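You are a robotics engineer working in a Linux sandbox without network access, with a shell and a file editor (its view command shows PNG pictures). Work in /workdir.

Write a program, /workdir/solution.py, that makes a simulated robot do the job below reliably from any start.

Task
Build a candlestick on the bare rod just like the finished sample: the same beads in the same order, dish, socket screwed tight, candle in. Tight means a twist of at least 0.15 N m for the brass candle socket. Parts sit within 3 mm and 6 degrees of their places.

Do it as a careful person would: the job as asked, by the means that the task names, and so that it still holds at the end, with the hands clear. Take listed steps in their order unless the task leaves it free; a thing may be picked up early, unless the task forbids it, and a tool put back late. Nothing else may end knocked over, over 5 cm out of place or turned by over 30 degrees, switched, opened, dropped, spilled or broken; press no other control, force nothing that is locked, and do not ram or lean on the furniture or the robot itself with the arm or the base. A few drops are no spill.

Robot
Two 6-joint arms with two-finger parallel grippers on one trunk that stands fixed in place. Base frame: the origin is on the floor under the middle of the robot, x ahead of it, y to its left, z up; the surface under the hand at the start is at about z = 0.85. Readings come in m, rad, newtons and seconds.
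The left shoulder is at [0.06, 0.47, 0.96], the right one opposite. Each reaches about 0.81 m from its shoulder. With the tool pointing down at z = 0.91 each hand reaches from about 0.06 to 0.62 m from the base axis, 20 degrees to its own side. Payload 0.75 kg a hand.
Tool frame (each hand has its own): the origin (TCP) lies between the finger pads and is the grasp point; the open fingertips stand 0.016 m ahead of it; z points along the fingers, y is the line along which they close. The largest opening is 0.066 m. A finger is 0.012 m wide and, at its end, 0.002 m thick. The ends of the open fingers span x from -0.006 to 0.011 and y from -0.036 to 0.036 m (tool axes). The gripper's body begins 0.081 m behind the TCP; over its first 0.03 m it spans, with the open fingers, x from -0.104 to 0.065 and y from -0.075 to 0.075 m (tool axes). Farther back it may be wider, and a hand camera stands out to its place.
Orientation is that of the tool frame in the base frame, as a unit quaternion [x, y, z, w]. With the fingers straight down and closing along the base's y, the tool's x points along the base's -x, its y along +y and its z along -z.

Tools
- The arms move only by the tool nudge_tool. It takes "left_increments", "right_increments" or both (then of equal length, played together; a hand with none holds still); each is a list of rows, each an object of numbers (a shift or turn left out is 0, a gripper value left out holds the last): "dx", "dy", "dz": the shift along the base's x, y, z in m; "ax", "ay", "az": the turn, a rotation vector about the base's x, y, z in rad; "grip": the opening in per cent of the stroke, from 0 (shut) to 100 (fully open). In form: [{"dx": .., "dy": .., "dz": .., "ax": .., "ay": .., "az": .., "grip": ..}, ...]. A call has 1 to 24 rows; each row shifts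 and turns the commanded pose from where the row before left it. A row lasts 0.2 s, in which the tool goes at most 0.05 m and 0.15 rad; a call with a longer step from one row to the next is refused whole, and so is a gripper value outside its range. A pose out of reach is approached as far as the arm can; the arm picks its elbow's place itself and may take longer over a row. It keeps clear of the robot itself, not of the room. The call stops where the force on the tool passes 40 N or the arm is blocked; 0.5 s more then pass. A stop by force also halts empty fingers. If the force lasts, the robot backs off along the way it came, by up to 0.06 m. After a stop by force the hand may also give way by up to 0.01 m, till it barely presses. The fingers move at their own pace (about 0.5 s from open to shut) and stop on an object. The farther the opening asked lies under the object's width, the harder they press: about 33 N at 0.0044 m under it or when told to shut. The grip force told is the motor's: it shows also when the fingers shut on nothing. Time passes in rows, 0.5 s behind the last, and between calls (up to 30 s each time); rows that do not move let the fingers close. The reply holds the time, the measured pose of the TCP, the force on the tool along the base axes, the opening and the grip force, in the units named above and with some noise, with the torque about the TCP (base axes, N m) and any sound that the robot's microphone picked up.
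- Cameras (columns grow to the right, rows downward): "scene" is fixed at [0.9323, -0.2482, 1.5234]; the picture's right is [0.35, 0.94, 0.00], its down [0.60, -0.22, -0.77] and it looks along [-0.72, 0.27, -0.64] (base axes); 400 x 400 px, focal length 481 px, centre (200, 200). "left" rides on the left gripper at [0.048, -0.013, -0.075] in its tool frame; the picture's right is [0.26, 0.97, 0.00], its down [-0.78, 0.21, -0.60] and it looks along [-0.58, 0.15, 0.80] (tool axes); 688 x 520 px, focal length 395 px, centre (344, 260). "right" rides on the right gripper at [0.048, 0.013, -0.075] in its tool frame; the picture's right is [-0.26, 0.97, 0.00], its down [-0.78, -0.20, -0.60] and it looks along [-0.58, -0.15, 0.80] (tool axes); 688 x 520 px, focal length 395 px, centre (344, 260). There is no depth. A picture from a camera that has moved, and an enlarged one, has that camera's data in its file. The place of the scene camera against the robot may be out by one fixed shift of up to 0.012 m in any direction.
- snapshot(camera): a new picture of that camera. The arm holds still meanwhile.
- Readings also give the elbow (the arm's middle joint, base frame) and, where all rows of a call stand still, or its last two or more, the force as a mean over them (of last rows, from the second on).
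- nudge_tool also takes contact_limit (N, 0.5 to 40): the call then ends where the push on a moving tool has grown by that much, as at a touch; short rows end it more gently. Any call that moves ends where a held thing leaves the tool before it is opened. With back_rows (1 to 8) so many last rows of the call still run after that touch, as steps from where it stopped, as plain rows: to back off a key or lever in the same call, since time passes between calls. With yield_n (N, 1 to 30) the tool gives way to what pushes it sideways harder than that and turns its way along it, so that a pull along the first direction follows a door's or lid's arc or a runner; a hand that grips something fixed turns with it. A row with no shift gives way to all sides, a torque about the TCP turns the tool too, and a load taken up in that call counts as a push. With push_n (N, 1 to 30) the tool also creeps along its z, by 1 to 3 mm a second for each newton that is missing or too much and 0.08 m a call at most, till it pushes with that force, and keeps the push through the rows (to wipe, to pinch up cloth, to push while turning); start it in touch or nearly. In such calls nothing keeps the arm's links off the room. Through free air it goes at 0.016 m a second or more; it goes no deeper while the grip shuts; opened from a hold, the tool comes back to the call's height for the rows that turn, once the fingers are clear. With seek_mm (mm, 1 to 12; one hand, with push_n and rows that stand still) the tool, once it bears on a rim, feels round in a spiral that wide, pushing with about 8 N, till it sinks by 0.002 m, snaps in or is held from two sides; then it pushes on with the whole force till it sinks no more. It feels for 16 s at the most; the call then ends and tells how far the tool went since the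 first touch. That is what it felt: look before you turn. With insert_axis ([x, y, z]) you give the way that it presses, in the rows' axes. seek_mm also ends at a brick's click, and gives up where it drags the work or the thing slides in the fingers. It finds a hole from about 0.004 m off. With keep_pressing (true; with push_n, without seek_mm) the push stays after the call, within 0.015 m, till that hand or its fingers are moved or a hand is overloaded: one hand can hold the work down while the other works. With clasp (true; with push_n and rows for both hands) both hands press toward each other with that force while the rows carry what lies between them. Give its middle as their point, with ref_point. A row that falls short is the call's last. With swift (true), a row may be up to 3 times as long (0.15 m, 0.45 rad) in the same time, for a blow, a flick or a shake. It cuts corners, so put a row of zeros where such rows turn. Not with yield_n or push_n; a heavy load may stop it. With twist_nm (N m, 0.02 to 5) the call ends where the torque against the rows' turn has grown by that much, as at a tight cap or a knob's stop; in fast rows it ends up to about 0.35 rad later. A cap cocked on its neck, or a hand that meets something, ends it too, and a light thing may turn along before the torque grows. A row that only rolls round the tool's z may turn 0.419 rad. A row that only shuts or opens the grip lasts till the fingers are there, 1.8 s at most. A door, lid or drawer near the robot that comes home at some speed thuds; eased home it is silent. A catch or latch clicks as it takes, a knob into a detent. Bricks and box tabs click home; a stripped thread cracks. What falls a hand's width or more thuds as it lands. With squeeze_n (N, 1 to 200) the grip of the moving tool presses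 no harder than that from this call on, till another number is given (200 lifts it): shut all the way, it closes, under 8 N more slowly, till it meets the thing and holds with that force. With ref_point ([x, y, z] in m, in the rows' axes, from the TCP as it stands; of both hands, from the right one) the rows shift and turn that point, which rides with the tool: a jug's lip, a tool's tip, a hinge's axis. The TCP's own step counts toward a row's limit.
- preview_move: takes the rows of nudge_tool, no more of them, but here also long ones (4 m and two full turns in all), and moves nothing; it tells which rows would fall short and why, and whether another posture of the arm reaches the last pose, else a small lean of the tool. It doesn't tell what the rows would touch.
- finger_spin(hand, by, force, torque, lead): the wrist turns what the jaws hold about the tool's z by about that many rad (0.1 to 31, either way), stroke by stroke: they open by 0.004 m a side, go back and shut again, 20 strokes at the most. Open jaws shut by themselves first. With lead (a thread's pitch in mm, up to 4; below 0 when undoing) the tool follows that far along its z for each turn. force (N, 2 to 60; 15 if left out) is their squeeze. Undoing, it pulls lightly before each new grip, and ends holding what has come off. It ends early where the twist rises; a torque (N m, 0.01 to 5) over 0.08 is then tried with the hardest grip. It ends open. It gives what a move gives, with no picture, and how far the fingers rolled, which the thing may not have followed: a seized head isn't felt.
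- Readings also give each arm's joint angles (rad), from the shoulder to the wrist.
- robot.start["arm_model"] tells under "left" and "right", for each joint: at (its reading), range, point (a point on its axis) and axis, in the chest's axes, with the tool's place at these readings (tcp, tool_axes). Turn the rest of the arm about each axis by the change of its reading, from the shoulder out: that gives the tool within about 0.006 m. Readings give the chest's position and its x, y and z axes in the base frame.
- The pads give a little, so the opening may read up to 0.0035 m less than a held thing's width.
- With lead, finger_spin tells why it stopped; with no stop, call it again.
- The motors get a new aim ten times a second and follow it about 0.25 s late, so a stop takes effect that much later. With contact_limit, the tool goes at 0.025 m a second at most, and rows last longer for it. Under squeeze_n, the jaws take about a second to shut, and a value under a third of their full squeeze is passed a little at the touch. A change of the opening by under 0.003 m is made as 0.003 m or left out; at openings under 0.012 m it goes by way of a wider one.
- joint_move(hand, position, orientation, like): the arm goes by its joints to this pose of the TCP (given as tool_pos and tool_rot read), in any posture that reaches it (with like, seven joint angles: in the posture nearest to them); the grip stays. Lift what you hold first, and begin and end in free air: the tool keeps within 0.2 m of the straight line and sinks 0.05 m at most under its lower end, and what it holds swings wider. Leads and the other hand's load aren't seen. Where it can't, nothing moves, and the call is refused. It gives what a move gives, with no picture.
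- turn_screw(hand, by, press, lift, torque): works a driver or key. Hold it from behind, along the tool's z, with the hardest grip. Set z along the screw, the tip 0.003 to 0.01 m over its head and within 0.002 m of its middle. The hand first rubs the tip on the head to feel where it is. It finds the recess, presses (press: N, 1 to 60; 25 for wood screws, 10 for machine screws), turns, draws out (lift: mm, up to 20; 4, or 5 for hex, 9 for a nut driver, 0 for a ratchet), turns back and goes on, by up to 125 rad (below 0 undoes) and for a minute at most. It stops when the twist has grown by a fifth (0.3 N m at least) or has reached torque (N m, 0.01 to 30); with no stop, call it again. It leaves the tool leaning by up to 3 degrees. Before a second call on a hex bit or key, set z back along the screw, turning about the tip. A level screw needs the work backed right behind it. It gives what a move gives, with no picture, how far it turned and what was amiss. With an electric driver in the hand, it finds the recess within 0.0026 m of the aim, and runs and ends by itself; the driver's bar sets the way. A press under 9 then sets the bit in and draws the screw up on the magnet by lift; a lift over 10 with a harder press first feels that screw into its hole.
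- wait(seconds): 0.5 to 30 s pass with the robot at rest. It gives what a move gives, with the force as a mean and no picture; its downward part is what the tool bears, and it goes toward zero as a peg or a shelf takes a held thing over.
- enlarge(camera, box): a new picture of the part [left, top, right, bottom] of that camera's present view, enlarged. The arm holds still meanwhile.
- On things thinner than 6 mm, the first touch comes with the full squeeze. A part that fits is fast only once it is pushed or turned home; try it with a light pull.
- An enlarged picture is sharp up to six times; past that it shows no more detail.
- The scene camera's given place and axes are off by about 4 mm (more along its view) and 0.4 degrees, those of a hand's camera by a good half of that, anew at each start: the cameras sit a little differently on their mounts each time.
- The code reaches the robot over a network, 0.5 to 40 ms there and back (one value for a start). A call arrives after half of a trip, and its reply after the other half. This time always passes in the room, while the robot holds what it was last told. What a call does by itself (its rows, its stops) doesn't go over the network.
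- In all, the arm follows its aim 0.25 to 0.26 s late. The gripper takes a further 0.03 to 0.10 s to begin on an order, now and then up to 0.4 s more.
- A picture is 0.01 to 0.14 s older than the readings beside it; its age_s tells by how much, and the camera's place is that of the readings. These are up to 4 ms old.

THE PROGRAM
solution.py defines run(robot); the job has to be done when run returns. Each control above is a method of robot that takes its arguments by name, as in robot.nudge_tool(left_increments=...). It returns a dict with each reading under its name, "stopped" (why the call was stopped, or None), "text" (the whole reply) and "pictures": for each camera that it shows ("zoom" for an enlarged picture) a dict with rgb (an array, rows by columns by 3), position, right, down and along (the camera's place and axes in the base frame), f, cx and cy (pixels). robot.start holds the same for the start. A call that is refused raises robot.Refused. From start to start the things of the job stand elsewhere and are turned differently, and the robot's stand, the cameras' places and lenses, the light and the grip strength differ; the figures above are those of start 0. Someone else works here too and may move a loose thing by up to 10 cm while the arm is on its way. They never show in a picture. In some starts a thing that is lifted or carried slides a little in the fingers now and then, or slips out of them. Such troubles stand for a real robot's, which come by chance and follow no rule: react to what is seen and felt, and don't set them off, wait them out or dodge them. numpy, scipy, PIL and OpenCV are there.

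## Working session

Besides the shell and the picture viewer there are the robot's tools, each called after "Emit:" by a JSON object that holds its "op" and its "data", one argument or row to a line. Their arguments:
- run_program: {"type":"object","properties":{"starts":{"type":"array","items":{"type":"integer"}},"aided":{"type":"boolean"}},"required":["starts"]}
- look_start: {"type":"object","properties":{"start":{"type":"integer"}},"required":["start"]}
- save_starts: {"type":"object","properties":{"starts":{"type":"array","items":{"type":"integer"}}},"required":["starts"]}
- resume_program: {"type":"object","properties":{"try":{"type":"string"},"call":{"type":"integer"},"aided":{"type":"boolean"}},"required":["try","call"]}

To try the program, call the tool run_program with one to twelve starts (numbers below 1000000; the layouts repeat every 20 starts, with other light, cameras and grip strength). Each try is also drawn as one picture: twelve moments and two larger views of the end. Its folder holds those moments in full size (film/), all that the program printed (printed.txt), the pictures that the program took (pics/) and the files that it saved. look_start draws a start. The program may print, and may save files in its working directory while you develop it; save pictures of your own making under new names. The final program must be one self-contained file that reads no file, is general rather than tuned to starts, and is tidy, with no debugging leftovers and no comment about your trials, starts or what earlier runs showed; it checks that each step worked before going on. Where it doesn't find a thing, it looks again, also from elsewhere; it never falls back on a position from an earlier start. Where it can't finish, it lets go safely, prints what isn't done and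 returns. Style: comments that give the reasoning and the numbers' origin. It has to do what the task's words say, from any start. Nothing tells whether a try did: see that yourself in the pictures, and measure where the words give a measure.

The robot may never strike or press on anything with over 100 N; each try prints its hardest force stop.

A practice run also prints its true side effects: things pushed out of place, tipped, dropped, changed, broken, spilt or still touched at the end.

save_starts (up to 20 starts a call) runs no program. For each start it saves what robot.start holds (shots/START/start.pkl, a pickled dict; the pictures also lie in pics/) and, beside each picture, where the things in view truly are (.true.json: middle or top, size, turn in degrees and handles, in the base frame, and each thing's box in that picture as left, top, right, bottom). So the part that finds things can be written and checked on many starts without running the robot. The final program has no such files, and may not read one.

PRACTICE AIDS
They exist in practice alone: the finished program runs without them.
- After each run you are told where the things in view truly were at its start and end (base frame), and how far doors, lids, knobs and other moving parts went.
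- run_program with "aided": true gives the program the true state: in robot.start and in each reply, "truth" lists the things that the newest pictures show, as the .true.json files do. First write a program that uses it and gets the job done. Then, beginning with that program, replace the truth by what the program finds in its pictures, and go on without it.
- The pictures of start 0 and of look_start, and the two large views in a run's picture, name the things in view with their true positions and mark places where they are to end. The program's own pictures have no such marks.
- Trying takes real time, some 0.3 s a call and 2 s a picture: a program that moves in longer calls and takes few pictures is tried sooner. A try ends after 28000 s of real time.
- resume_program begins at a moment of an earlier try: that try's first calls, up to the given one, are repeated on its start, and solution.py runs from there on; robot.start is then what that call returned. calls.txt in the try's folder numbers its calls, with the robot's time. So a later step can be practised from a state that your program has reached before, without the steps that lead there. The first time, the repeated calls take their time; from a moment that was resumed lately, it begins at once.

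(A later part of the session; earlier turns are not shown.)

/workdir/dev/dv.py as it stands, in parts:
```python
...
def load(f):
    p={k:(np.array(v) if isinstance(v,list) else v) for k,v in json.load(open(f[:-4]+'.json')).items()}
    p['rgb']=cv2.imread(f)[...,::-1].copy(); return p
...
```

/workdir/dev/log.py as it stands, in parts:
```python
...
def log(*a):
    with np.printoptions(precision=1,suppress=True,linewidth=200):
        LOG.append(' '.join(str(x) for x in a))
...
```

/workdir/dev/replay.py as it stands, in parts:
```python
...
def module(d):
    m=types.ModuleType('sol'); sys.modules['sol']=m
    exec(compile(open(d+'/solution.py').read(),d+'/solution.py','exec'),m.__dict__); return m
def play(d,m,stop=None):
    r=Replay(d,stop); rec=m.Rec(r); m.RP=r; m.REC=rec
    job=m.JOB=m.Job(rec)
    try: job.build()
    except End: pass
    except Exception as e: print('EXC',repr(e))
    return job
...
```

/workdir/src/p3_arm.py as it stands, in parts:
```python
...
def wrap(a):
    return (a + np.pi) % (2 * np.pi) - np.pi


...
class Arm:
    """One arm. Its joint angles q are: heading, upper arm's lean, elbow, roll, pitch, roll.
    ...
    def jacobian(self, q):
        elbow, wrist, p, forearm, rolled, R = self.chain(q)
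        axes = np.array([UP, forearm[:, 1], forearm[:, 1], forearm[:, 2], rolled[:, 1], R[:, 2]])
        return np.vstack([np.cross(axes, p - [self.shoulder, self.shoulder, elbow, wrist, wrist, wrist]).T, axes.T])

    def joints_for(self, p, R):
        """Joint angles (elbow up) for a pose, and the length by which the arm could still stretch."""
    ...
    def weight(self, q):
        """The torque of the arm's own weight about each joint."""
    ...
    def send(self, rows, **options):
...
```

View /workdir/dev/m.png

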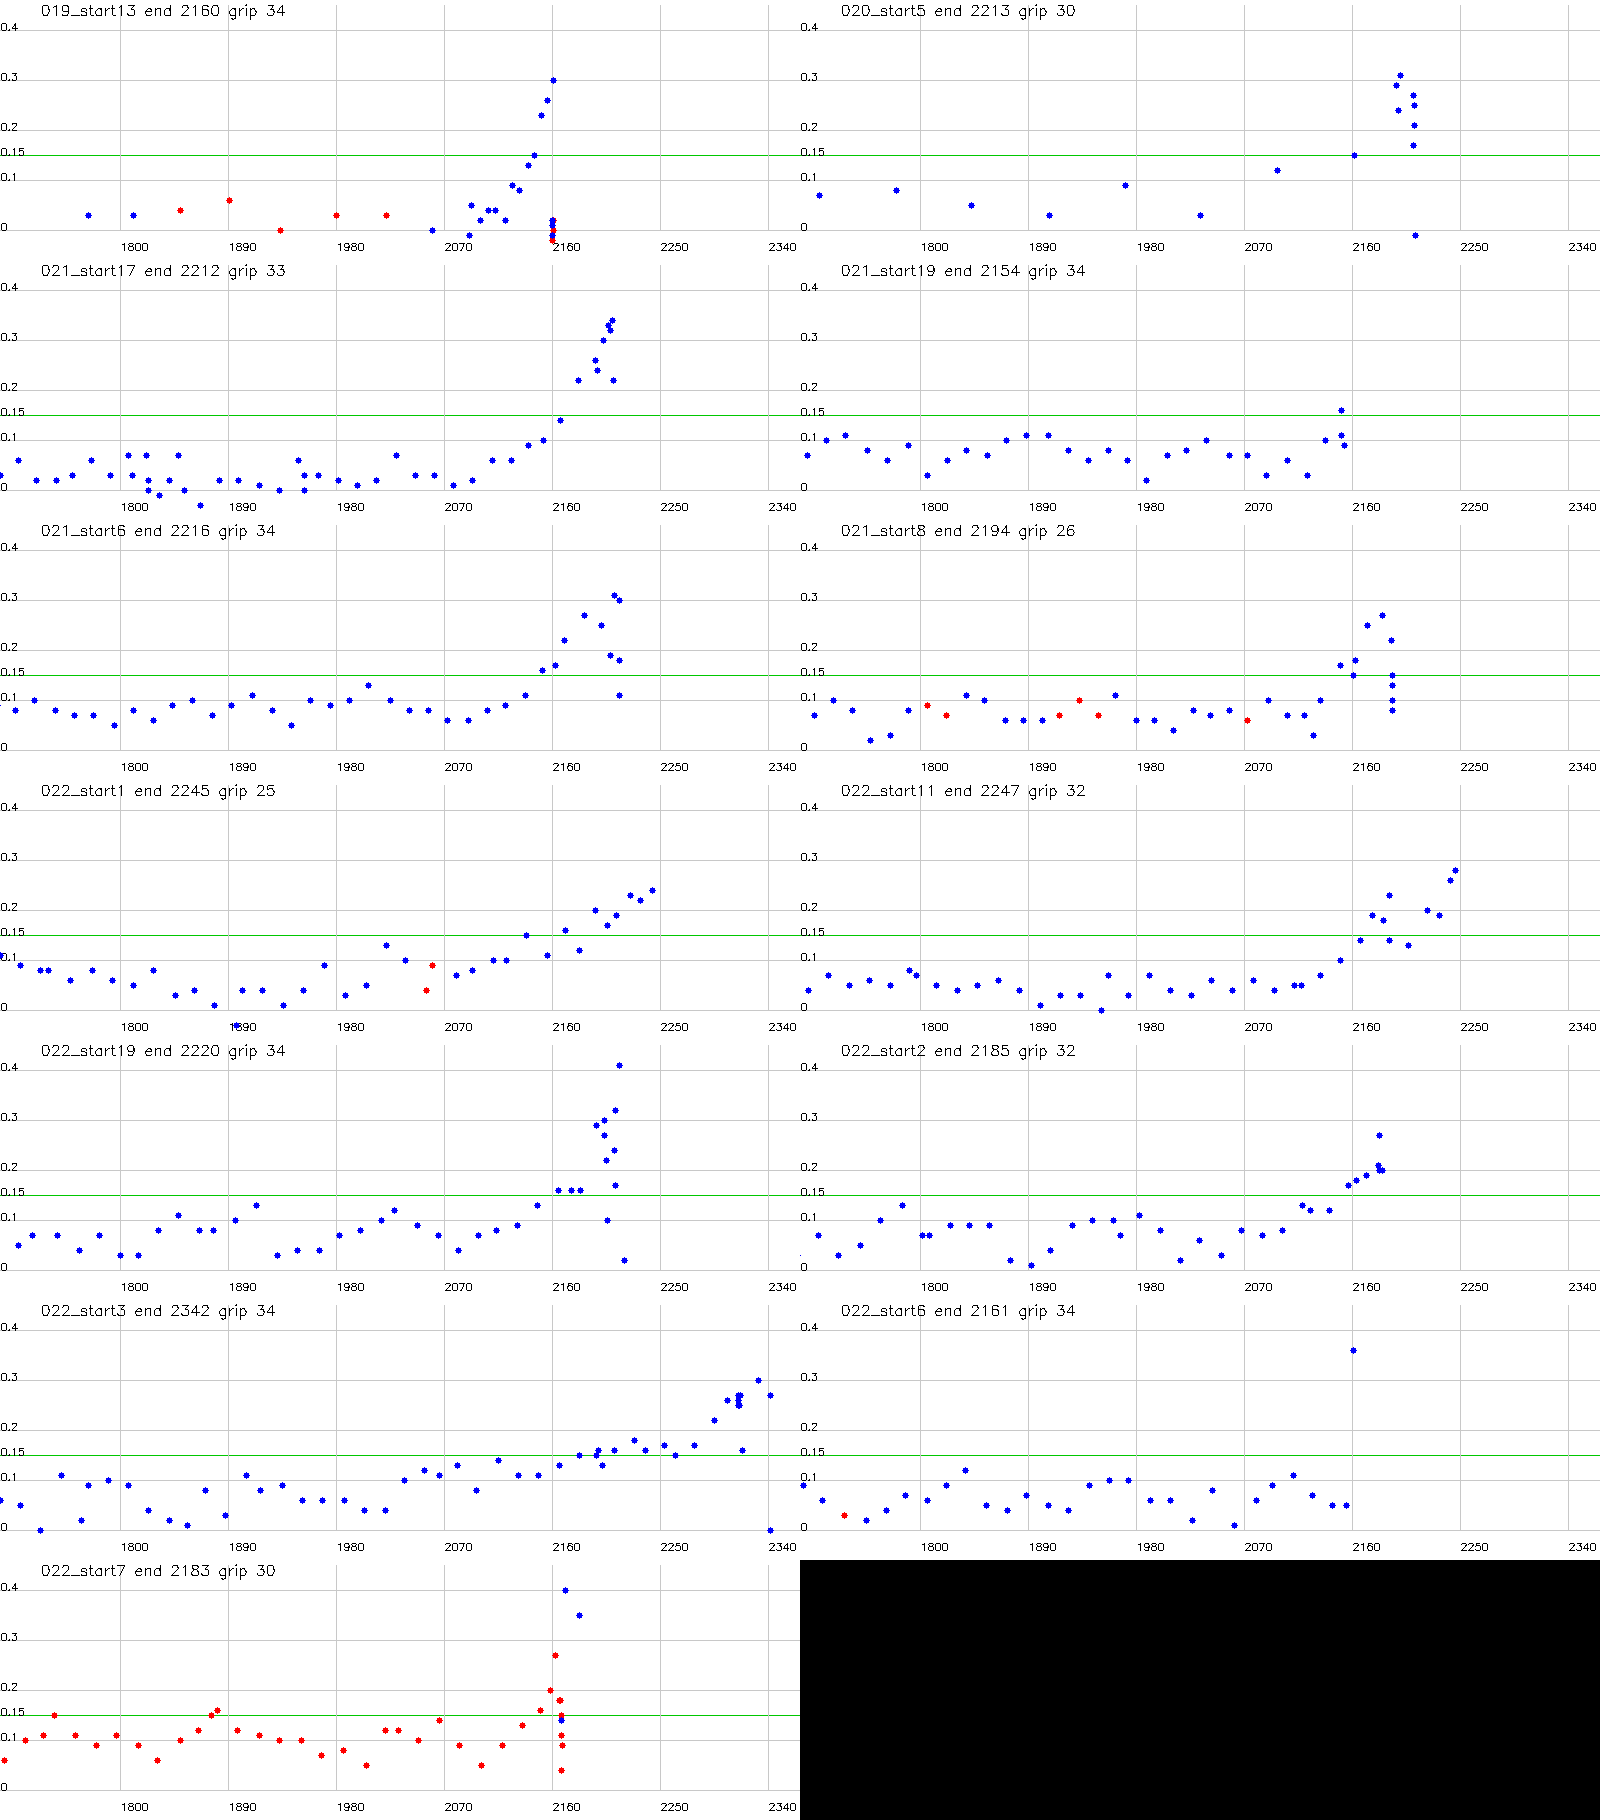

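```bash
cd /workdir; for s in 7 3 1; do echo == $s; cat runs/022_start$s/printed.txt | cut -c1-600; done; cat dev/e13.py | head -80; sed -n '/screw/,$p' runs/020_start5/log.txt | cut -c1-150 | head -60
```

```text
== 7
== 3
== 1
EXC
def roll(a,ang,step=0.14):
    n=int(abs(ang)/step)+1
    return a.follow(np.arange(1,n+1)[:,None]/n*ang*np.eye(6)[5])
def run(robot):
    import traceback
    robot=Rec(robot)
    try:
        job=Job(robot); room=job.room
        job.clear_view(); room.survey()
        a=job.arms[1]; job.learn_errors(a)
        room.survey()
        k='socket'; t=room.things[k]; g=job.grasps(a,t,[0])[0]
        job.pick_up(a,k,g[1],0)
        tip,p=job.approach(a,a.heading(room.foot.centre),0)
        q0=a.q.copy()
        def st(n,r):
            T=robot.truth; s,f=T['socket'],T['foot']
            log(n,(a.p-p)*1e3,'Fz %.1f'%a.force[2],'T',r['right_wrist_torque'][2],'q6 %.2f w %.1f'%(a.q[5],a.width*1e3),'lag',((a.joints_for(*a.command)[0]-a.q)*1e3)[[1,5]],'S',s['centre'],s['yaw'],'F',f['centre'],f['yaw'],f['tilt'],(s['yaw']-f['yaw'])%360,r['stopped'] or '',r['text'].split('chest axes')[1].split('\n',1)[1:])
        for i in range(4):
            r=a.sink(max(a.p[2]-p[2],0)+0.005); st('sunk',r)
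            if a.p[2]<p[2]-0.003: break
            r=a.adjust(np.r_[(p-a.p)[:2],0],np.zeros(3),0.1,False); st('slid',r)
            if a.p[2]<p[2]-0.003: break
        def regrip(q6):
            a.press(0); a.grip(0.045); roll(a,q6-a.q[5])
            z=robot.truth['socket']['centre'][2]-1.039+p[2]-0.004
            if abs(z-a.p[2])>0.002: a.straight(np.r_[a.p[:2],z+0.004],step=0.004)
            a.sink(max(a.p[2]-z,0.001))
            r=a.grip(0,squeeze_n=200); st('shut %.1f'%r['right_grasp_force'],r)
        y0=robot.truth['foot']['yaw']; done=False
        for stroke in range(10):
            a.press(2)
            while a.q[5]<2.3 and not done:
                r=roll(a,min(0.7 if stroke>5 else 2.8,2.8-a.q[5]))
                if stroke>5: st('  roll',r)
                done=abs(robot.truth['foot']['yaw']-y0)>8; y0=robot.truth['foot']['yaw']
            if done: break
            regrip(-2.8)
        for F in (0,3,6,10,15):
            regrip(-0.5)
            st('press %d'%F,a.press(F))
            for i in range(4):
                st('  roll',roll(a,0.12,0.03)); 
            r=a.rest(1); st('  rest',r)
        a.press(0); a.grip(0.045)
    except Exception: log(traceback.format_exc()); print('EXC')
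    finally:
        robot.save(); open('log.txt','w').write('\n'.join(LOG))
screw right tilt 0.60 1.1 -1.1
  socket sup 0.87 seen 1.00 [-1.1 -0.  -0.4] [ 392.7  -12.3 1038.8]
  socket sup 0.64 seen 1.00 [-0.7  0.8 -1. ] [ 392.   -11.5 1037.8]
shut [ 0.4 -0.6  0.1] Fz 2 T 0.08 w 26.8 [0.397, -0.013, 1.039] -89.0 0 279.0
  turn [-0.1 -2.2  0.7] Fz 6 T 0.04 w 26.6 [0.396, -0.015, 1.039] -89.0 1 215.0
  turn [ 0.6 -1.6 -0.4] Fz 3 T 0.08 w 26.6 [0.397, -0.013, 1.038] -89.0 0 151.0
  socket sup 0.63 seen 1.00 [ 0.1 -0.5 -0.5] [ 392.1  -12.  1037.2]
shut [ 0.6  0.6 -0.1] Fz -1 T -0.04 w 26.8 [0.398, -0.013, 1.038] -89.0 0 151.0
  turn [ 0.4 -1.1  0.4] Fz 6 T -0.01 w 26.8 [0.397, -0.015, 1.038] -89.0 0 89.0
  turn [ 1.2 -1.9 -0.4] Fz 2 T 0.07 w 26.8 [0.397, -0.014, 1.038] -89.0 0 25.0
  socket sup 0.52 seen 1.00 [ 0.1 -0.4 -0.6] [ 392.2  -12.4 1036.6]
shut [ 0.3  0.4 -0.9] Fz 7 T 0.05 w 26.8 [0.398, -0.014, 1.038] -90.0 0 26.0
  turn [ 0.7 -0.9 -0.6] Fz 8 T 0.00 w 26.8 [0.397, -0.015, 1.038] -90.0 0 322.0
  turn [ 1.  -2.1 -1.6] Fz 3 T 0.08 w 26.8 [0.397, -0.015, 1.038] -90.0 0 258.0
  socket sup 0.56 seen 1.00 [-0.2 -1.  -0.2] [ 392.   -13.3 1036.4]
shut [ 0.7 -0.3  0.6] Fz -1 T -0.10 w 26.8 [0.398, -0.015, 1.038] -91.0 0 258.0
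  turn [ 0.9 -0.9  0.3] Fz 8 T 0.03 w 26.8 [0.397, -0.015, 1.037] -91.0 0 195.0
  turn [ 1.2 -1.7 -0.1] Fz 2 T 0.09 w 26.8 [0.397, -0.015, 1.037] -91.0 0 131.0
  socket sup 0.55 seen 1.00 [-0.1 -0.  -0.3] [ 391.9  -13.4 1036.1]
shut [ 0.3  1.5 -0.3] Fz 4 T 0.00 w 26.4 [0.398, -0.014, 1.037] -91.0 0 131.0
  turn [ 1.2 -0.2 -0.3] Fz 6 T 0.03 w 26.6 [0.396, -0.016, 1.037] -91.0 0 67.0
  turn [ 2.1 -1.5 -0.9] Fz -1 T 0.10 w 26.6 [0.397, -0.015, 1.037] -92.0 0 5.0
  socket sup 0.62 seen 1.00 [ 0.2 -0.5 -0.6] [ 392.1  -13.9 1035.5]
shut [-0.  -0.4 -1. ] Fz -1 T 0.01 w 26.8 [0.397, -0.016, 1.037] -92.0 0 4.0
  turn [ 0.3 -1.  -0.8] Fz 5 T 0.01 w 26.8 [0.396, -0.017, 1.037] -92.0 0 301.0
  turn [ 0.3 -1.7 -1.3] Fz -0 T 0.12 w 26.8 [0.396, -0.016, 1.037] -92.0 0 238.0
  socket sup 0.63 seen 1.00 [-0.5 -0.4 -0.1] [ 391.5  -14.3 1035.3]
shut [0.9 0.  0.1] Fz -0 T -0.04 w 26.8 [0.398, -0.016, 1.037] -92.0 0 238.0
  turn [ 1.  -1.  -0.1] Fz 7 T 0.02 w 26.6 [0.397, -0.017, 1.037] -92.0 0 175.0
  turn [ 0.8 -2.  -0.4] Fz 0 T 0.14 w 26.8 [0.396, -0.016, 1.036] -92.0 0 111.0
  socket sup 0.60 seen 1.00 [ 0.1 -0.4 -0.4] [ 391.7  -14.7 1035. ]
shut [ 0.7 -1.3 -1.5] Fz -0 T -0.12 w 26.8 [0.397, -0.016, 1.036] -93.0 0 111.0
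  turn [ 0.5 -1.  -1.5] Fz 7 T 0.02 w 26.8 [0.397, -0.016, 1.036] -93.0 0 48.0
  turn [ 0.3 -1.4 -2.1] Fz 1 T 0.09 w 26.8 [0.397, -0.016, 1.036] -93.0 0 345.0
  socket sup 0.56 seen 1.00 [ 0.4  0.1 -0.5] [ 392.   -14.6 1034.5]
shut [-0.3 -0.3  0.8] Fz -1 T -0.03 w 26.4 [0.397, -0.016, 1.036] -92.0 0 344.0
  turn [ 1.  -0.3  0.9] Fz 7 T 0.02 w 26.4 [0.397, -0.016, 1.036] -92.0 0 280.0
  turn [ 0.7 -1.7  0.5] Fz 1 T 0.08 w 26.4 [0.397, -0.016, 1.035] -92.0 0 216.0
  socket sup 0.65 seen 1.00 [-0.2  0.1 -0.2] [ 391.8  -14.5 1034.3]
shut [ 0.6  0.1 -1.2] Fz -0 T -0.03 w 26.8 [0.398, -0.016, 1.036] -92.0 0 216.0
  turn [ 1.1 -0.9 -1.2] Fz 6 T 0.03 w 26.8 [0.397, -0.017, 1.035] -92.0 0 152.0
  turn [ 1.3 -2.  -1.9] Fz 0 T 0.05 w 26.8 [0.397, -0.016, 1.035] -93.0 0 90.0
  socket sup 0.57 seen 1.00 [-0.  -0.3 -0.2] [ 391.7  -14.8 1034.1]
shut [0.2 0.1 0.3] Fz -1 T -0.08 w 26.8 [0.397, -0.016, 1.035] -93.0 0 89.0
  turn [ 0.7 -0.7  0.3] Fz 7 T 0.02 w 26.8 [0.396, -0.017, 1.035] -93.0 0 26.0
  turn [ 1.3 -2.1 -0.5] Fz 3 T 0.09 w 26.8 [0.397, -0.017, 1.035] -93.0 0 323.0
  socket sup 0.57 seen 1.00 [-0.1 -0.4 -0.5] [ 391.7  -15.1 1033.6]
shut [0.6 0.1 0.4] Fz 0 T -0.01 w 26.8 [0.398, -0.016, 1.035] -92.0 0 322.0
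  turn [ 0.7 -1.4  0.5] Fz 7 T 0.06 w 26.8 [0.396, -0.018, 1.035] -93.0 0 259.0
  turn [ 0.2 -2.9  0.2] Fz 2 T 0.11 w 26.8 [0.395, -0.018, 1.035] -93.0 1 194.0
  socket sup 0.58 seen 1.00 [ 0.1 -0.8 -0.6] [ 391.8  -15.9 1033.1]
shut [-0.3  0.8  0.3] Fz -1 T -0.15 w 26.4 [0.397, -0.017, 1.034] -93.0 0 194.0
  turn [-0.5 -0.8  0.5] Fz 6 T 0.04 w 26.4 [0.395, -0.019, 1.035] -91.0 0 129.0
  turn [ 0.4 -2.  -0.5] Fz 2 T 0.07 w 26.4 [0.395, -0.018, 1.034] -91.0 0 64.0
  socket sup 0.58 seen 1.00 [-2.  -0.3 -0.1] [ 389.8  -16.2 1032.9]
shut [0.7 0.5 0.3] Fz -1 T -0.08 w 26.8 [0.396, -0.017, 1.034] -91.0 0 63.0
  turn [ 1.3 -0.1 -0.1] Fz 6 T 0.08 w 26.8 [0.395, -0.018, 1.034] -91.0 0 0.0
  turn [ 0.7 -1.7 -0.3] Fz 0 T 0.05 w 26.8 [0.394, -0.018, 1.034] -91.0 0 297.0
  socket sup 0.58 seen 1.00 [-0.1 -0.3 -0.5] [ 389.7  -16.5 1032.4]
shut [0.2 0.1 0.8] Fz 2 T 0.07 w 26.8 [0.395, -0.018, 1.034] -91.0 0 296.0
```

```bash
cd /workdir; python3 - <<'E'
import pickle,numpy as np
np.set_printoptions(precision=1,suppress=True,linewidth=200)
for run,h,a,b in(('022_start2','left',418,452),('022_start11','left',420,440)):
  L=pickle.load(open('/workdir/runs/%s/log.pkl'%run,'rb'))['log']
  for d in L[a:b]:
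    if h+'_tool_pos' not in d: continue
    rows=d['args'].get(h+'_increments',[]); s=np.sum([[r.get(k,0) for k in('dx','dy','dz','ax','ay','az')] for r in rows] or [[0]*6],0)*1e3
    print(d['n'],d['call'][:4],len(rows),s,'w %.1f'%(d[h+'_gripper_width']*1e3), np.array(d[h+'_tool_pos'])*1e3, 'F',np.array(d[h+'_ft_force']),'T',d[h+'_wrist_torque'])
E
```

```text
420 nudg 3 [-0.8  2.7  1.3 10.4  1.6  9.2] w 48.1 [ 362.4   48.3 1051.8] F [-1.6  4.1 -1. ] T [-0.09, -0.02, -0.05]
421 nudg 2 [ 0.3  1.6  0.5  6.9 -2.4  4.7] w 48.1 [ 363.3   49.8 1052.4] F [-3.5  6.2 -4.4] T [-0.15, -0.05, -0.03]
422 nudg 1 [0. 0. 0. 0. 0. 0.] w 26.4 [ 362.8   49.8 1052.9] F [-4.3  9.  -0.6] T [-0.07, 0.03, -0.05]
423 nudg 4 [ -5.2  -6.2 -27.5  28.8  62.5 -12.9] w 26.4 [ 363.2   49.6 1052.1] F [ 1.8  3.2 18.1] T [-0.05, -0.06, 0.04]
424 nudg 3 [  -0.7    3.1   12.2  -45.7    2.  -299.6] w 26.6 [ 362.7   49.  1050.4] F [  8.9 -10.8  18.2] T [0.13, 0.08, 0.13]
425 nudg 3 [   0.4    0.1   -1.3  -17.4    7.2 -297. ] w 26.6 [ 362.6   46.9 1049.9] F [  8.9 -10.6  18. ] T [0.03, -0.02, 0.1]
426 nudg 3 [   0.7    0.2   -0.7  -15.4    6.1 -299.7] w 26.6 [ 362.1   45.6 1049.6] F [ 7.  -9.2 17.6] T [0.07, 0.04, 0.04]
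427 nudg 3 [   0.8    0.4   -0.3  -13.1    5.8 -302.2] w 26.6 [ 360.2   44.4 1050.1] F [  6.8 -10.2  17.4] T [0.05, 0.08, 0.04]
428 nudg 3 [   0.8    0.6    0.1  -11.     6.4 -303.7] w 26.6 [ 358.6   43.7 1050.1] F [ 3.2 -8.  14.9] T [-0.08, 0.07, 0.01]
429 nudg 3 [   3.    -2.2  -13.1    8.6   30.4 -304.2] w 26.6 [ 357.9   40.7 1049.3] F [-2.8 -0.3 15.8] T [-0.12, -0.14, 0.06]
430 nudg 3 [   0.6    1.2    0.8  -13.7   16.7 -302.2] w 26.6 [ 356.2   41.  1049.7] F [-4.2 -1.4 14.1] T [-0.09, -0.16, 0.07]
431 nudg 3 [   0.5    1.2    1.1  -13.1   18.6 -299.9] w 26.6 [ 354.5   41.7 1050.4] F [-5.5 -0.8 14.4] T [-0.1, -0.22, 0.06]
432 nudg 3 [   0.2    0.9    1.5  -13.3   20.6 -297.7] w 26.6 [ 353.5   42.5 1050.9] F [-6.3 -0.3 13.9] T [-0.1, -0.23, 0.07]
433 nudg 1 [  0.    0.2   0.6  -4.6   7.2 -98.8] w 26.6 [ 353.4   42.8 1051. ] F [-7.6  1.1 13.4] T [-0.14, -0.24, 0.12]
434 nudg 4 [ -7.3  -3.5  27.1 -68.9  -6.3 -11.4] w 26.6 [ 354.5   43.9 1051.6] F [-8.1  6.2  0. ] T [-0.22, -0.29, 0.03]
435 nudg 1 [0. 0. 0. 0. 0. 0.] w 47.7 [ 356.1   45.3 1051. ] F [-0.6  0.8  0. ] T [0.07, 0.01, -0.03]
436 nudg 22 [   4.1    2.     1.5   63.9   14.5 2824. ] w 47.7 [ 360.6   48.5 1054.1] F [-4.8  9.6 -5.2] T [-0.13, -0.03, -0.04]
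437 wait 0 [0. 0. 0. 0. 0. 0.] w 47.7 [ 360.7   48.3 1054.5] F [-5.3 10.3 -4.5] T [-0.12, -0.03, -0.02]
439 nudg 3 [ 3.4  4.2 -3.2 10.8  7.1 24.2] w 47.7 [ 362.2   50.2 1053.3] F [ 1.3 -2.4  2.8] T [-0.05, 0.01, -0.02]
440 nudg 2 [ -0.1   0.7  -2.5  12.2   8.1 -13.4] w 47.7 [ 363.    52.3 1050.3] F [-3.5  5.9 -2.1] T [-0.07, -0.06, -0.03]
441 nudg 2 [ -1.8  -1.9   1.5 -14.5   6.6   5.8] w 47.7 [ 360.9   50.6 1049.9] F [-5.2  8.1 -5.1] T [-0.09, -0.12, -0.07]
442 nudg 2 [  2.    1.    2.4   0.6 -13.3   8.2] w 47.7 [ 362.5   51.3 1051.1] F [-2.4  2.2 -1.5] T [0.05, 0.11, 0.01]
443 nudg 1 [0. 0. 0. 0. 0. 0.] w 26.6 [ 362.7   50.6 1050.7] F [ 1.6 -3.8  5.3] T [0.25, 0.25, 0.09]
444 nudg 4 [ -5.1  -5.9 -26.5  27.4  60.7 -12.2] w 26.6 [ 362.7   50.7 1050.6] F [-1.9  8.  16. ] T [-0.11, -0.14, -0.01]
445 nudg 3 [  -2.6    2.2   11.9  -43.1    0.6 -304. ] w 26.6 [ 362.5   49.9 1050.1] F [  9.4 -10.9  16.2] T [0.01, -0.09, 0.12]
446 nudg 3 [   0.2    0.1   -1.3  -15.6    5.6 -297.1] w 26.6 [ 361.9   48.3 1049.8] F [ 7.9 -9.2 16.2] T [0.05, 0.11, 0.05]
447 nudg 3 [   0.5    0.2   -0.8  -13.6    4.4 -299.4] w 26.6 [ 361.9   46.3 1049.3] F [  7.6 -10.4  16.4] T [0.09, 0.06, 0.07]
448 nudg 3 [   0.6    0.4   -0.3  -11.3    4.1 -301.5] w 26.6 [ 359.2   46.1 1049.7] F [ 5.4 -8.4 15.6] T [-0.08, 0.0, 0.06]
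449 nudg 3 [   0.6    0.6    0.1   -9.1    4.6 -302.9] w 26.6 [ 358.    45.4 1049.9] F [  5.7 -10.6  16.9] T [0.14, 0.16, 0.05]
450 nudg 3 [   2.9   -2.3  -13.1   10.5   28.6 -303.4] w 26.6 [ 357.3   42.4 1049.7] F [-2.6 -1.4 14.2] T [-0.16, -0.14, 0.05]
451 nudg 3 [   0.5    1.1    0.7  -11.8   14.9 -301.7] w 26.6 [ 355.2   42.4 1050.1] F [-4.  -1.5 15.9] T [-0.15, -0.14, 0.08]
452 nudg 3 [   0.4    1.     1.1  -11.3   16.9 -299.7] w 26.6 [ 353.5   43.5 1050.8] F [-5.2 -0.9 14.4] T [-0.05, -0.23, 0.09]
421 nudg 3 [   0.6   -1.1    4.6  -10.     9.4 -299.9] w 26.5 [ 335.7   71.6 1045.5] F [-2.   3.9 12.7] T [-0.14, -0.12, 0.01]
422 nudg 3 [   0.    -0.2    0.1   -2.9   12.5 -299.7] w 26.5 [ 335.7   71.1 1045.4] F [-3.3  4.2 12.3] T [-0.17, -0.1, 0.07]
423 nudg 3 [  -0.1   -0.2    0.1   -2.9   12.6 -299.7] w 26.5 [ 335.4   70.5 1045.3] F [-1.3  1.  14.5] T [0.05, 0.0, 0.03]
424 nudg 3 [  -0.1   -0.2    0.1   -3.    12.6 -299.7] w 26.5 [ 335.2   70.3 1045.2] F [-2.8  3.6 12.5] T [-0.1, -0.17, 0.01]
425 nudg 3 [  -0.2   -0.2    0.    -3.    12.7 -299.7] w 26.5 [ 334.9   70.  1045. ] F [ 1.  -1.7 16.9] T [0.2, 0.07, 0.05]
426 nudg 3 [  -0.3   -0.1    0.    -3.1   12.7 -299.8] w 26.5 [ 334.8   69.9 1044.8] F [ 1.5 -2.7 18.6] T [0.14, -0.01, 0.03]
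427 nudg 3 [  -0.3   -0.1    0.    -3.2   12.7 -299.8] w 26.5 [ 334.5   69.9 1044.6] F [ 1.1 -3.2 19.2] T [0.13, -0.02, 0.06]
428 nudg 3 [   0.7    0.7   -0.     0.8    8.3 -299. ] w 26.5 [ 334.    70.  1044.5] F [-3.6  3.3 12. ] T [-0.21, -0.18, 0.01]
429 nudg 3 [  -0.2    0.1   -0.    -1.9   13.7 -299.8] w 26.5 [ 333.7   70.  1044.4] F [-2.8  0.5 14.2] T [-0.14, -0.13, 0.01]
430 nudg 1 [ -0.1   0.   -0.   -0.6   4.6 -99.9] w 26.5 [ 333.5   70.2 1044.3] F [-4.9  5.2 11.1] T [-0.23, -0.11, 0.04]
431 nudg 4 [ -0.1   1.   22.5 -41.4 -31.2   0.4] w 26.5 [ 333.5   70.1 1044.4] F [-4.1  4.  -0.6] T [-0.1, 0.0, -0.01]
432 nudg 1 [0. 0. 0. 0. 0. 0.] w 47.6 [ 334.2   70.5 1044.5] F [-0.7  0.6  0. ] T [0.1, 0.09, 0.02]
433 nudg 22 [  -1.4    4.8   15.9 -164.6   23.7 2800.3] w 47.6 [ 335.6   72.9 1051.7] F [ 5.3 -8.6  4.1] T [0.05, 0.01, -0.01]
434 wait 0 [0. 0. 0. 0. 0. 0.] w 47.6 [ 335.5   73.1 1051.7] F [ 6.  -7.8  3.6] T [0.03, 0.03, -0.02]
436 nudg 3 [ 0.5 -0.8 -4.  -0.9 -0.4  2.8] w 47.6 [ 336.    72.4 1049.9] F [ 5.6 -8.1  3.5] T [0.13, 0.04, 0.0]
437 nudg 2 [-0.1  0.1 -2.2  2.2  1.5  0.6] w 47.6 [ 336.5   72.4 1048. ] F [ 5.3 -7.3  3.5] T [0.13, 0.06, 0.0]
438 nudg 2 [-2.5  0.7 -0.4  3.9 12.9 -0.4] w 47.6 [ 335.    72.9 1046.4] F [ 5.7 -8.   3.5] T [-0.04, -0.05, -0.06]
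439 nudg 2 [  2.1  -2.2   6.3 -16.4 -12.1 -11.9] w 47.6 [ 335.4   73.  1049.9] F [-2.1  2.  -3.3] T [-0.03, 0.01, 0.01]
440 nudg 2 [-0.   0.1 -7.   5.6  3.6 -1.6] w 47.6 [ 336.    71.9 1045.5] F [ 5.  -7.   3.6] T [0.08, 0.03, -0.01]
```

```bash
cd /workdir; cat > dev/t2.py <<'E'
import sys
sys.path.insert(0,'/workdir/dev')
from replay import *
for d in sorted(glob.glob('/workdir/runs/022_*'))[:8]:
    m=module(d); rows={'left':[],'right':[]}; send=m.Arm.send
    def hook(s,r,**k):
        send(s,r,**k); rep=m.RP.L[m.RP.i-1]
        W=np.r_[rep[s.name+'_ft_force'],rep[s.name+'_wrist_torque']]
        J=s.jacobian(s.q)
        rows[s.name].append(np.r_[m.wrap(s.joints_for(*s.command)[0]-s.joints_for(*s.read)[0])+m.SAG*s.weight(s.q),J.T@W,J[:3].T@W[:3],s.push])
    m.Arm.send=hook; play(d,m)
    for h,R in rows.items():
        R=np.array(R)
        if len(R)<150: continue
        D=np.diff(R,axis=0); p=np.abs(D[:,-1])>0
        k=[np.polyfit(D[:,j],D[:,6+j],1)[0] for j in range(6)]; c=[np.corrcoef(D[:,j],D[:,6+j])[0,1] for j in range(6)]
        kp=[np.sum(D[p,j]*D[p,6+j])/np.sum(D[p,j]**2) for j in range(6)]
        print(os.path.basename(d),h,np.array(k),np.round(c,2).tolist(),'press',np.array(kp))
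E
python3 dev/t2.py
```

```text
EXC GiveUp("the socket isn't where it was")
022_start1 left [ -30.6  -85.8 -155.7   -6.4  -15.7   -1.8] [-0.18, -0.62, -0.57, -0.15, -0.09, -0.27] press [-208.3 -145.7 -302.6  -49.1  -25.6   -7.7]
022_start1 right [-30.1 -17.3 -40.   -4.3 -20.5   0.3] [-0.21, -0.28, -0.28, -0.13, -0.15, 0.04] press [-562.9   11.6  -39.3  -52.4   30.3    6.4]
022_start11 left [ -22.1  -95.5 -175.8   -4.9  -13.9   -1.1] [-0.13, -0.75, -0.67, -0.11, -0.08, -0.16] press [-117.6 -142.9 -302.5  -10.2   10.4   -8.6]
EXC GiveUp("the socket won't go on")
022_start14 left [ -17.8  -28.7 -129.9   -0.8  -25.    -0.1] [-0.15, -0.56, -0.68, -0.03, -0.21, -0.02] press [nan nan nan nan nan nan]
022_start19 right [-101.3  -77.2  -93.   -42.1   -3.    -1.5] [-0.57, -0.61, -0.46, -0.76, -0.02, -0.2] press [-199.4 -164.7 -172.7  -57.3   -7.7   -3.5]
022_start2 left [-104.3  -90.7 -109.5  -45.8   10.9   -1.5] [-0.57, -0.66, -0.49, -0.81, 0.07, -0.19] press [-198.3 -184.7 -203.5  -58.6  -51.5   -7.4]
022_start3 right [-110.   -72.4 -133.4  -45.1   11.8   -1.7] [-0.61, -0.59, -0.59, -0.8, 0.08, -0.23] press [-178.4 -174.1 -273.6  -58.   -62.7   -8.7]
022_start6 left [-116.1  -76.9 -127.5  -49.6   20.4   -1.4] [-0.62, -0.61, -0.61, -0.88, 0.14, -0.21] press [-192.1 -187.2 -246.5  -58.1  -57.3   -7. ]
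022_start7 right [-120.8  -86.3 -156.7  -54.2    0.1   -2.3] [-0.7, -0.65, -0.65, -0.9, 0.0, -0.3] press [-177.3 -194.9 -307.2  -60.3  -62.1  -10.8]/workdir/dev/t2.py:17: RuntimeWarning: invalid value encountered in scalar divide
  kp=[np.sum(D[p,j]*D[p,6+j])/np.sum(D[p,j]**2) for j in range(6)]
```

```bash
cd /workdir; for s in 2 6 7 11; do sed -n '/pick candle/,$p' runs/022_start$s/log.txt | grep -E "enter|depth|  candle|seated|top \[" | cut -c1-110 | tail -9; echo; done; grep -h -A12 "pick socket" runs/022_start{2,3,6,7,11,19}/log.txt | grep -E "enter|lined"; python3 - <<'E'
import pickle
s=pickle.load(open('/workdir/shots/0/start.pkl','rb')); print(s['arm_model']['left']['range'])
E
```

```text
   top [-0.   0.7  1.1]
   enter 0 [ 1.8 -1.2 -8.3]
   depth 16 lag 3.7 [ 4.5 -5.5  2. ]
   candle [  0.1  -0.8 -18.9] [-0.1 -0.5  3.2]
   candle [  0.3  -0.4 -19.2] [-0.4 -0.6 17.7]
   seated sup 0.73 seen 1.00 inside 0.76 [ 0.4 -0.9 -0. ] lean 0.001

   top [-0.   1.2  0.8]
   enter 0 [ 0.5 -0.8 -6.1]
   depth 16 lag 4.6 [ 3.8 -4.2  4.2]
   candle [  1.5  -0.5 -18. ] [-0.2  0.1  5.5]
   candle [  0.6  -0.  -18.8] [ 0.2 -0.3 20.5]
   seated sup 0.78 seen 1.00 inside 0.73 [-0.5 -0.   0.1] lean 0.005

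   top [ 0.3 -0.3  0.3]
   enter 0 [ 1.8  1.9 -2.2]
   enter 1 [ 0.2  0.1 -6.7]
   depth 16 lag 4.6 [5.  7.1 2.9]
   candle [  1.1   0.9 -17.3] [-1.7 -0.6  2.7]
   candle [  0.7  -0.  -18.8] [-0.6 -0.7 16.7]
   seated sup 0.81 seen 1.00 inside 0.76 [ 0.5 -0.7  0.8] lean 0.003

   top [ 0.6  0.7 -0.1]
   enter 0 [ 0.4  0.5 -2.4]
   enter 1 [ 0.5 -0.6 -3.4]
   depth 16 lag 0.3 [3.8 5.  1.3]
   candle [  1.   -0.4 -17.3] [-2.3 -6.4  1.4]
   candle [  1.1  -0.4 -17.6] [ 1.8  4.6 18.7]
   seated sup 0.70 seen 1.00 inside 0.77 [ 0.2 -1.4  0.6] lean 0.003

   lined up 0.55 [-0.7 -1.1  4.9]
   enter 0 [ 1.5 -1.   0.8]
   enter 1 [ 0.3  0.1 -2.5]
   enter 2 [ 0.5  0.5 -3.8]
   lined up 0.27 [-1.1 -1.1  6.9]
   enter 0 [-2.2 -1.7  0.7]
   enter 1 [-0.1  0.  -1.2]
   enter 2 [ 0.9  1.  -2.3]
   enter 3 [ 1.1  1.  -3.2]
   lined up 0.71 [-0.8  1.8  7.3]
   enter 0 [ 0.6 -0.3 -3.7]
   lined up 0.22 [-1.  -1.   7.9]
   enter 0 [ 0.5  1.1 -0.1]
   enter 1 [ 0.2  0.2 -2.1]
   enter 2 [ 0.5  0.4 -3.4]
   lined up 0.86 [-1.2 -0.6  7.9]
   enter 0 [-0.5 -0.6 -0.4]
   enter 1 [ 0.7  1.1 -3.5]
   lined up 0.21 [-0.9 -1.   6.6]
   enter 0 [ 0.6  0.6 -2.2]
   enter 1 [ 0.6  0.5 -3.9]
[[-3.05433, 3.05433], [-1.81514, 1.22173], [0.0, 0.0], [0.03491, 3.10669], [-3.05433, 3.05433], [-1.8326, 2.19911], [-3.05433, 3.05433]]
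```

```bash
cd /workdir; python3 - <<'E'
import pickle,numpy as np,glob
np.set_printoptions(precision=1,suppress=True,linewidth=200)
for f in sorted(glob.glob('/workdir/runs/0[12]*/log.pkl')):
  try: L=pickle.load(open(f,'rb'))['log']
  except Exception as e: continue
  for i,d in enumerate(L):
    if d.get('stopped') and 'left the tool' in d['stopped']:
        h='left' if 'left hand' in d['stopped'] else 'right'; print(f.split('/')[3],d['stopped'][:40])
        near=None
        for e in L[i-3:i+2]:
            if h+'_tool_pos' not in e: continue
            p=np.array(e[h+'_tool_pos']); T=[t for t in e.get('truth') or [] if 'centre' in t]
            if near is None and T: near=min(T,key=lambda t:np.linalg.norm(t['centre']-p))['name']
            print('  ',e['n'],e['call'][:4],len(e['args'].get(h+'_increments',[])),e['clock'],p*1e3,'w %.1f g %.0f'%(e[h+'_gripper_width']*1e3,e[h+'_grasp_force']),[(t['name'],t['centre'],t['tilt']) for t in T if t['name']==near],[k for k in e if 'sound' in k or 'heard' in k])
        print(d['text'][-300:])
E
```

```text
019_start13 stopped in row 5 (right hand): the held 
   169 nudg 3 286.3 [ 325.1  -65.2 1046.5] w 44.5 g 0 [('brass candle socket', [0.319, -0.069, 1.033], 0)] []
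   170 nudg 1 287.3 [ 324.7  -64.2 1044.4] w 26.7 g 33 [('brass candle socket', [0.322, -0.068, 1.033], 1)] []
   171 nudg 4 288.6 [ 322.6  -63.2 1041.8] w 26.9 g 33 [('brass candle socket', [0.319, -0.068, 1.033], 0)] []
   172 nudg 5 290.7 [ 325.3  -59.5 1019.8] w 0.0 g 26 [('brass candle socket', [0.32, -0.078, 1.035], 3)] []
   173 nudg 5 292.3 [ 325.3  -59.5 1019.5] w 0.0 g 26 [('brass candle socket', [0.318, -0.077, 1.035], 3)] []
 [0.195, -0.2631, 1.1401]
right joints allow a turn about the tool's z of: [3.316, -2.618]
chest position: [-0.0002, 0.0001, 0.9599]
chest axes: [[1.0, 0.0, 0.0], [0.0, 1.0, 0.0], [0.0, 0.0, 1.0]]
stopped in row 5 (right hand): the held thing left the tool; the commanded pose is now the measured one
021_start8 stopped in row 5 (left hand): the held t
   248 nudg 2 306.9 [296.5   4.8 871.8] w 66.0 g 0 [('black disc bead', [0.303, 0.014, 0.856], 0)] []
   249 nudg 1 308.6 [297.6   4.1 871.9] w 45.7 g 15 [('black disc bead', [0.303, 0.014, 0.856], 0)] []
   250 wait 0 309.6 [297.6   4.  871.9] w 45.7 g 14 [('black disc bead', [0.303, 0.013, 0.856], 0)] []
   251 nudg 5 311.6 [297.8   5.7 910. ] w 24.0 g 0 [('black disc bead', [0.3, 0.015, 0.856], 0)] []
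   252 nudg 17 315.6 [ 406.1  -38.1 1075. ] w 0.0 g 5 [('black disc bead', [0.3, 0.015, 0.856], 0)] []
ght_elbow: [-0.0281, -0.515, 1.2501]
left joints allow a turn about the tool's z of: [4.189, -1.745]
chest position: [0.0, 0.0, 0.96]
chest axes: [[1.0, 0.0, 0.0], [0.0, 1.0, 0.0], [0.0, 0.0, 1.0]]
stopped in row 5 (left hand): the held thing left the tool; the commanded pose is now the measured one
022_start3 stopped in row 1 (right hand): the held 
   716 nudg 4 900.8 [ 423.7  -96.3 1047.3] w 45.5 g 0 [('brass candle socket', [0.425, -0.096, 1.037], 3)] []
   717 nudg 3 901.9 [ 423.2  -96.1 1051.3] w 45.5 g 0 [('brass candle socket', [0.425, -0.096, 1.041], 3)] []
   718 nudg 1 903.2 [ 423.2  -96.  1052.5] w 26.6 g 33 [('brass candle socket', [0.421, -0.088, 1.034], 1)] []
   719 wait 0 904.2 [ 423.5  -96.2 1052.4] w 26.6 g 33 [('brass candle socket', [0.421, -0.088, 1.034], 0)] []
0.2137, -0.359, 1.2001]
right joints allow a turn about the tool's z of: [4.189, -1.745]
chest position: [0.0002, -0.0, 0.96]
chest axes: [[1.0, 0.0, -0.0001], [0.0, 1.0, 0.0], [0.0001, 0.0, 1.0]]
stopped in row 1 (right hand): the held thing left the tool; the commanded pose is now the measured one
022_start7 stopped in row 6 (left hand): the held t
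   181 nudg 1 244.7 [499.8  50.9 875. ] w 33.3 g 13 [('pink drum bead', [0.503, 0.061, 0.861], 0)] []
   182 wait 0 245.7 [499.9  50.9 875. ] w 33.3 g 14 [('pink drum bead', [0.503, 0.061, 0.861], 0)] []
   183 nudg 5 247.2 [499.3  52.3 906.5] w 33.3 g 14 [('pink drum bead', [0.502, 0.062, 0.892], 1)] []
   184 nudg 24 250.1 [494.   36.2 944.8] w 0.0 g 22 [('pink drum bead', [0.5, 0.046, 0.861], 0)] []
   185 wait 0 251.1 [494.   36.2 944.7] w 0.0 g 23 [('pink drum bead', [0.5, 0.046, 0.861], 0)] []
ht_elbow: [-0.023, -0.511, 1.2509]
left joints allow a turn about the tool's z of: [4.189, -1.745]
chest position: [0.0, 0.0, 0.9599]
chest axes: [[1.0, 0.0, 0.0], [0.0, 1.0, 0.0], [0.0, 0.0, 1.0]]
stopped in row 6 (left hand): the held thing left the tool; the commanded pose is now the measured one
```

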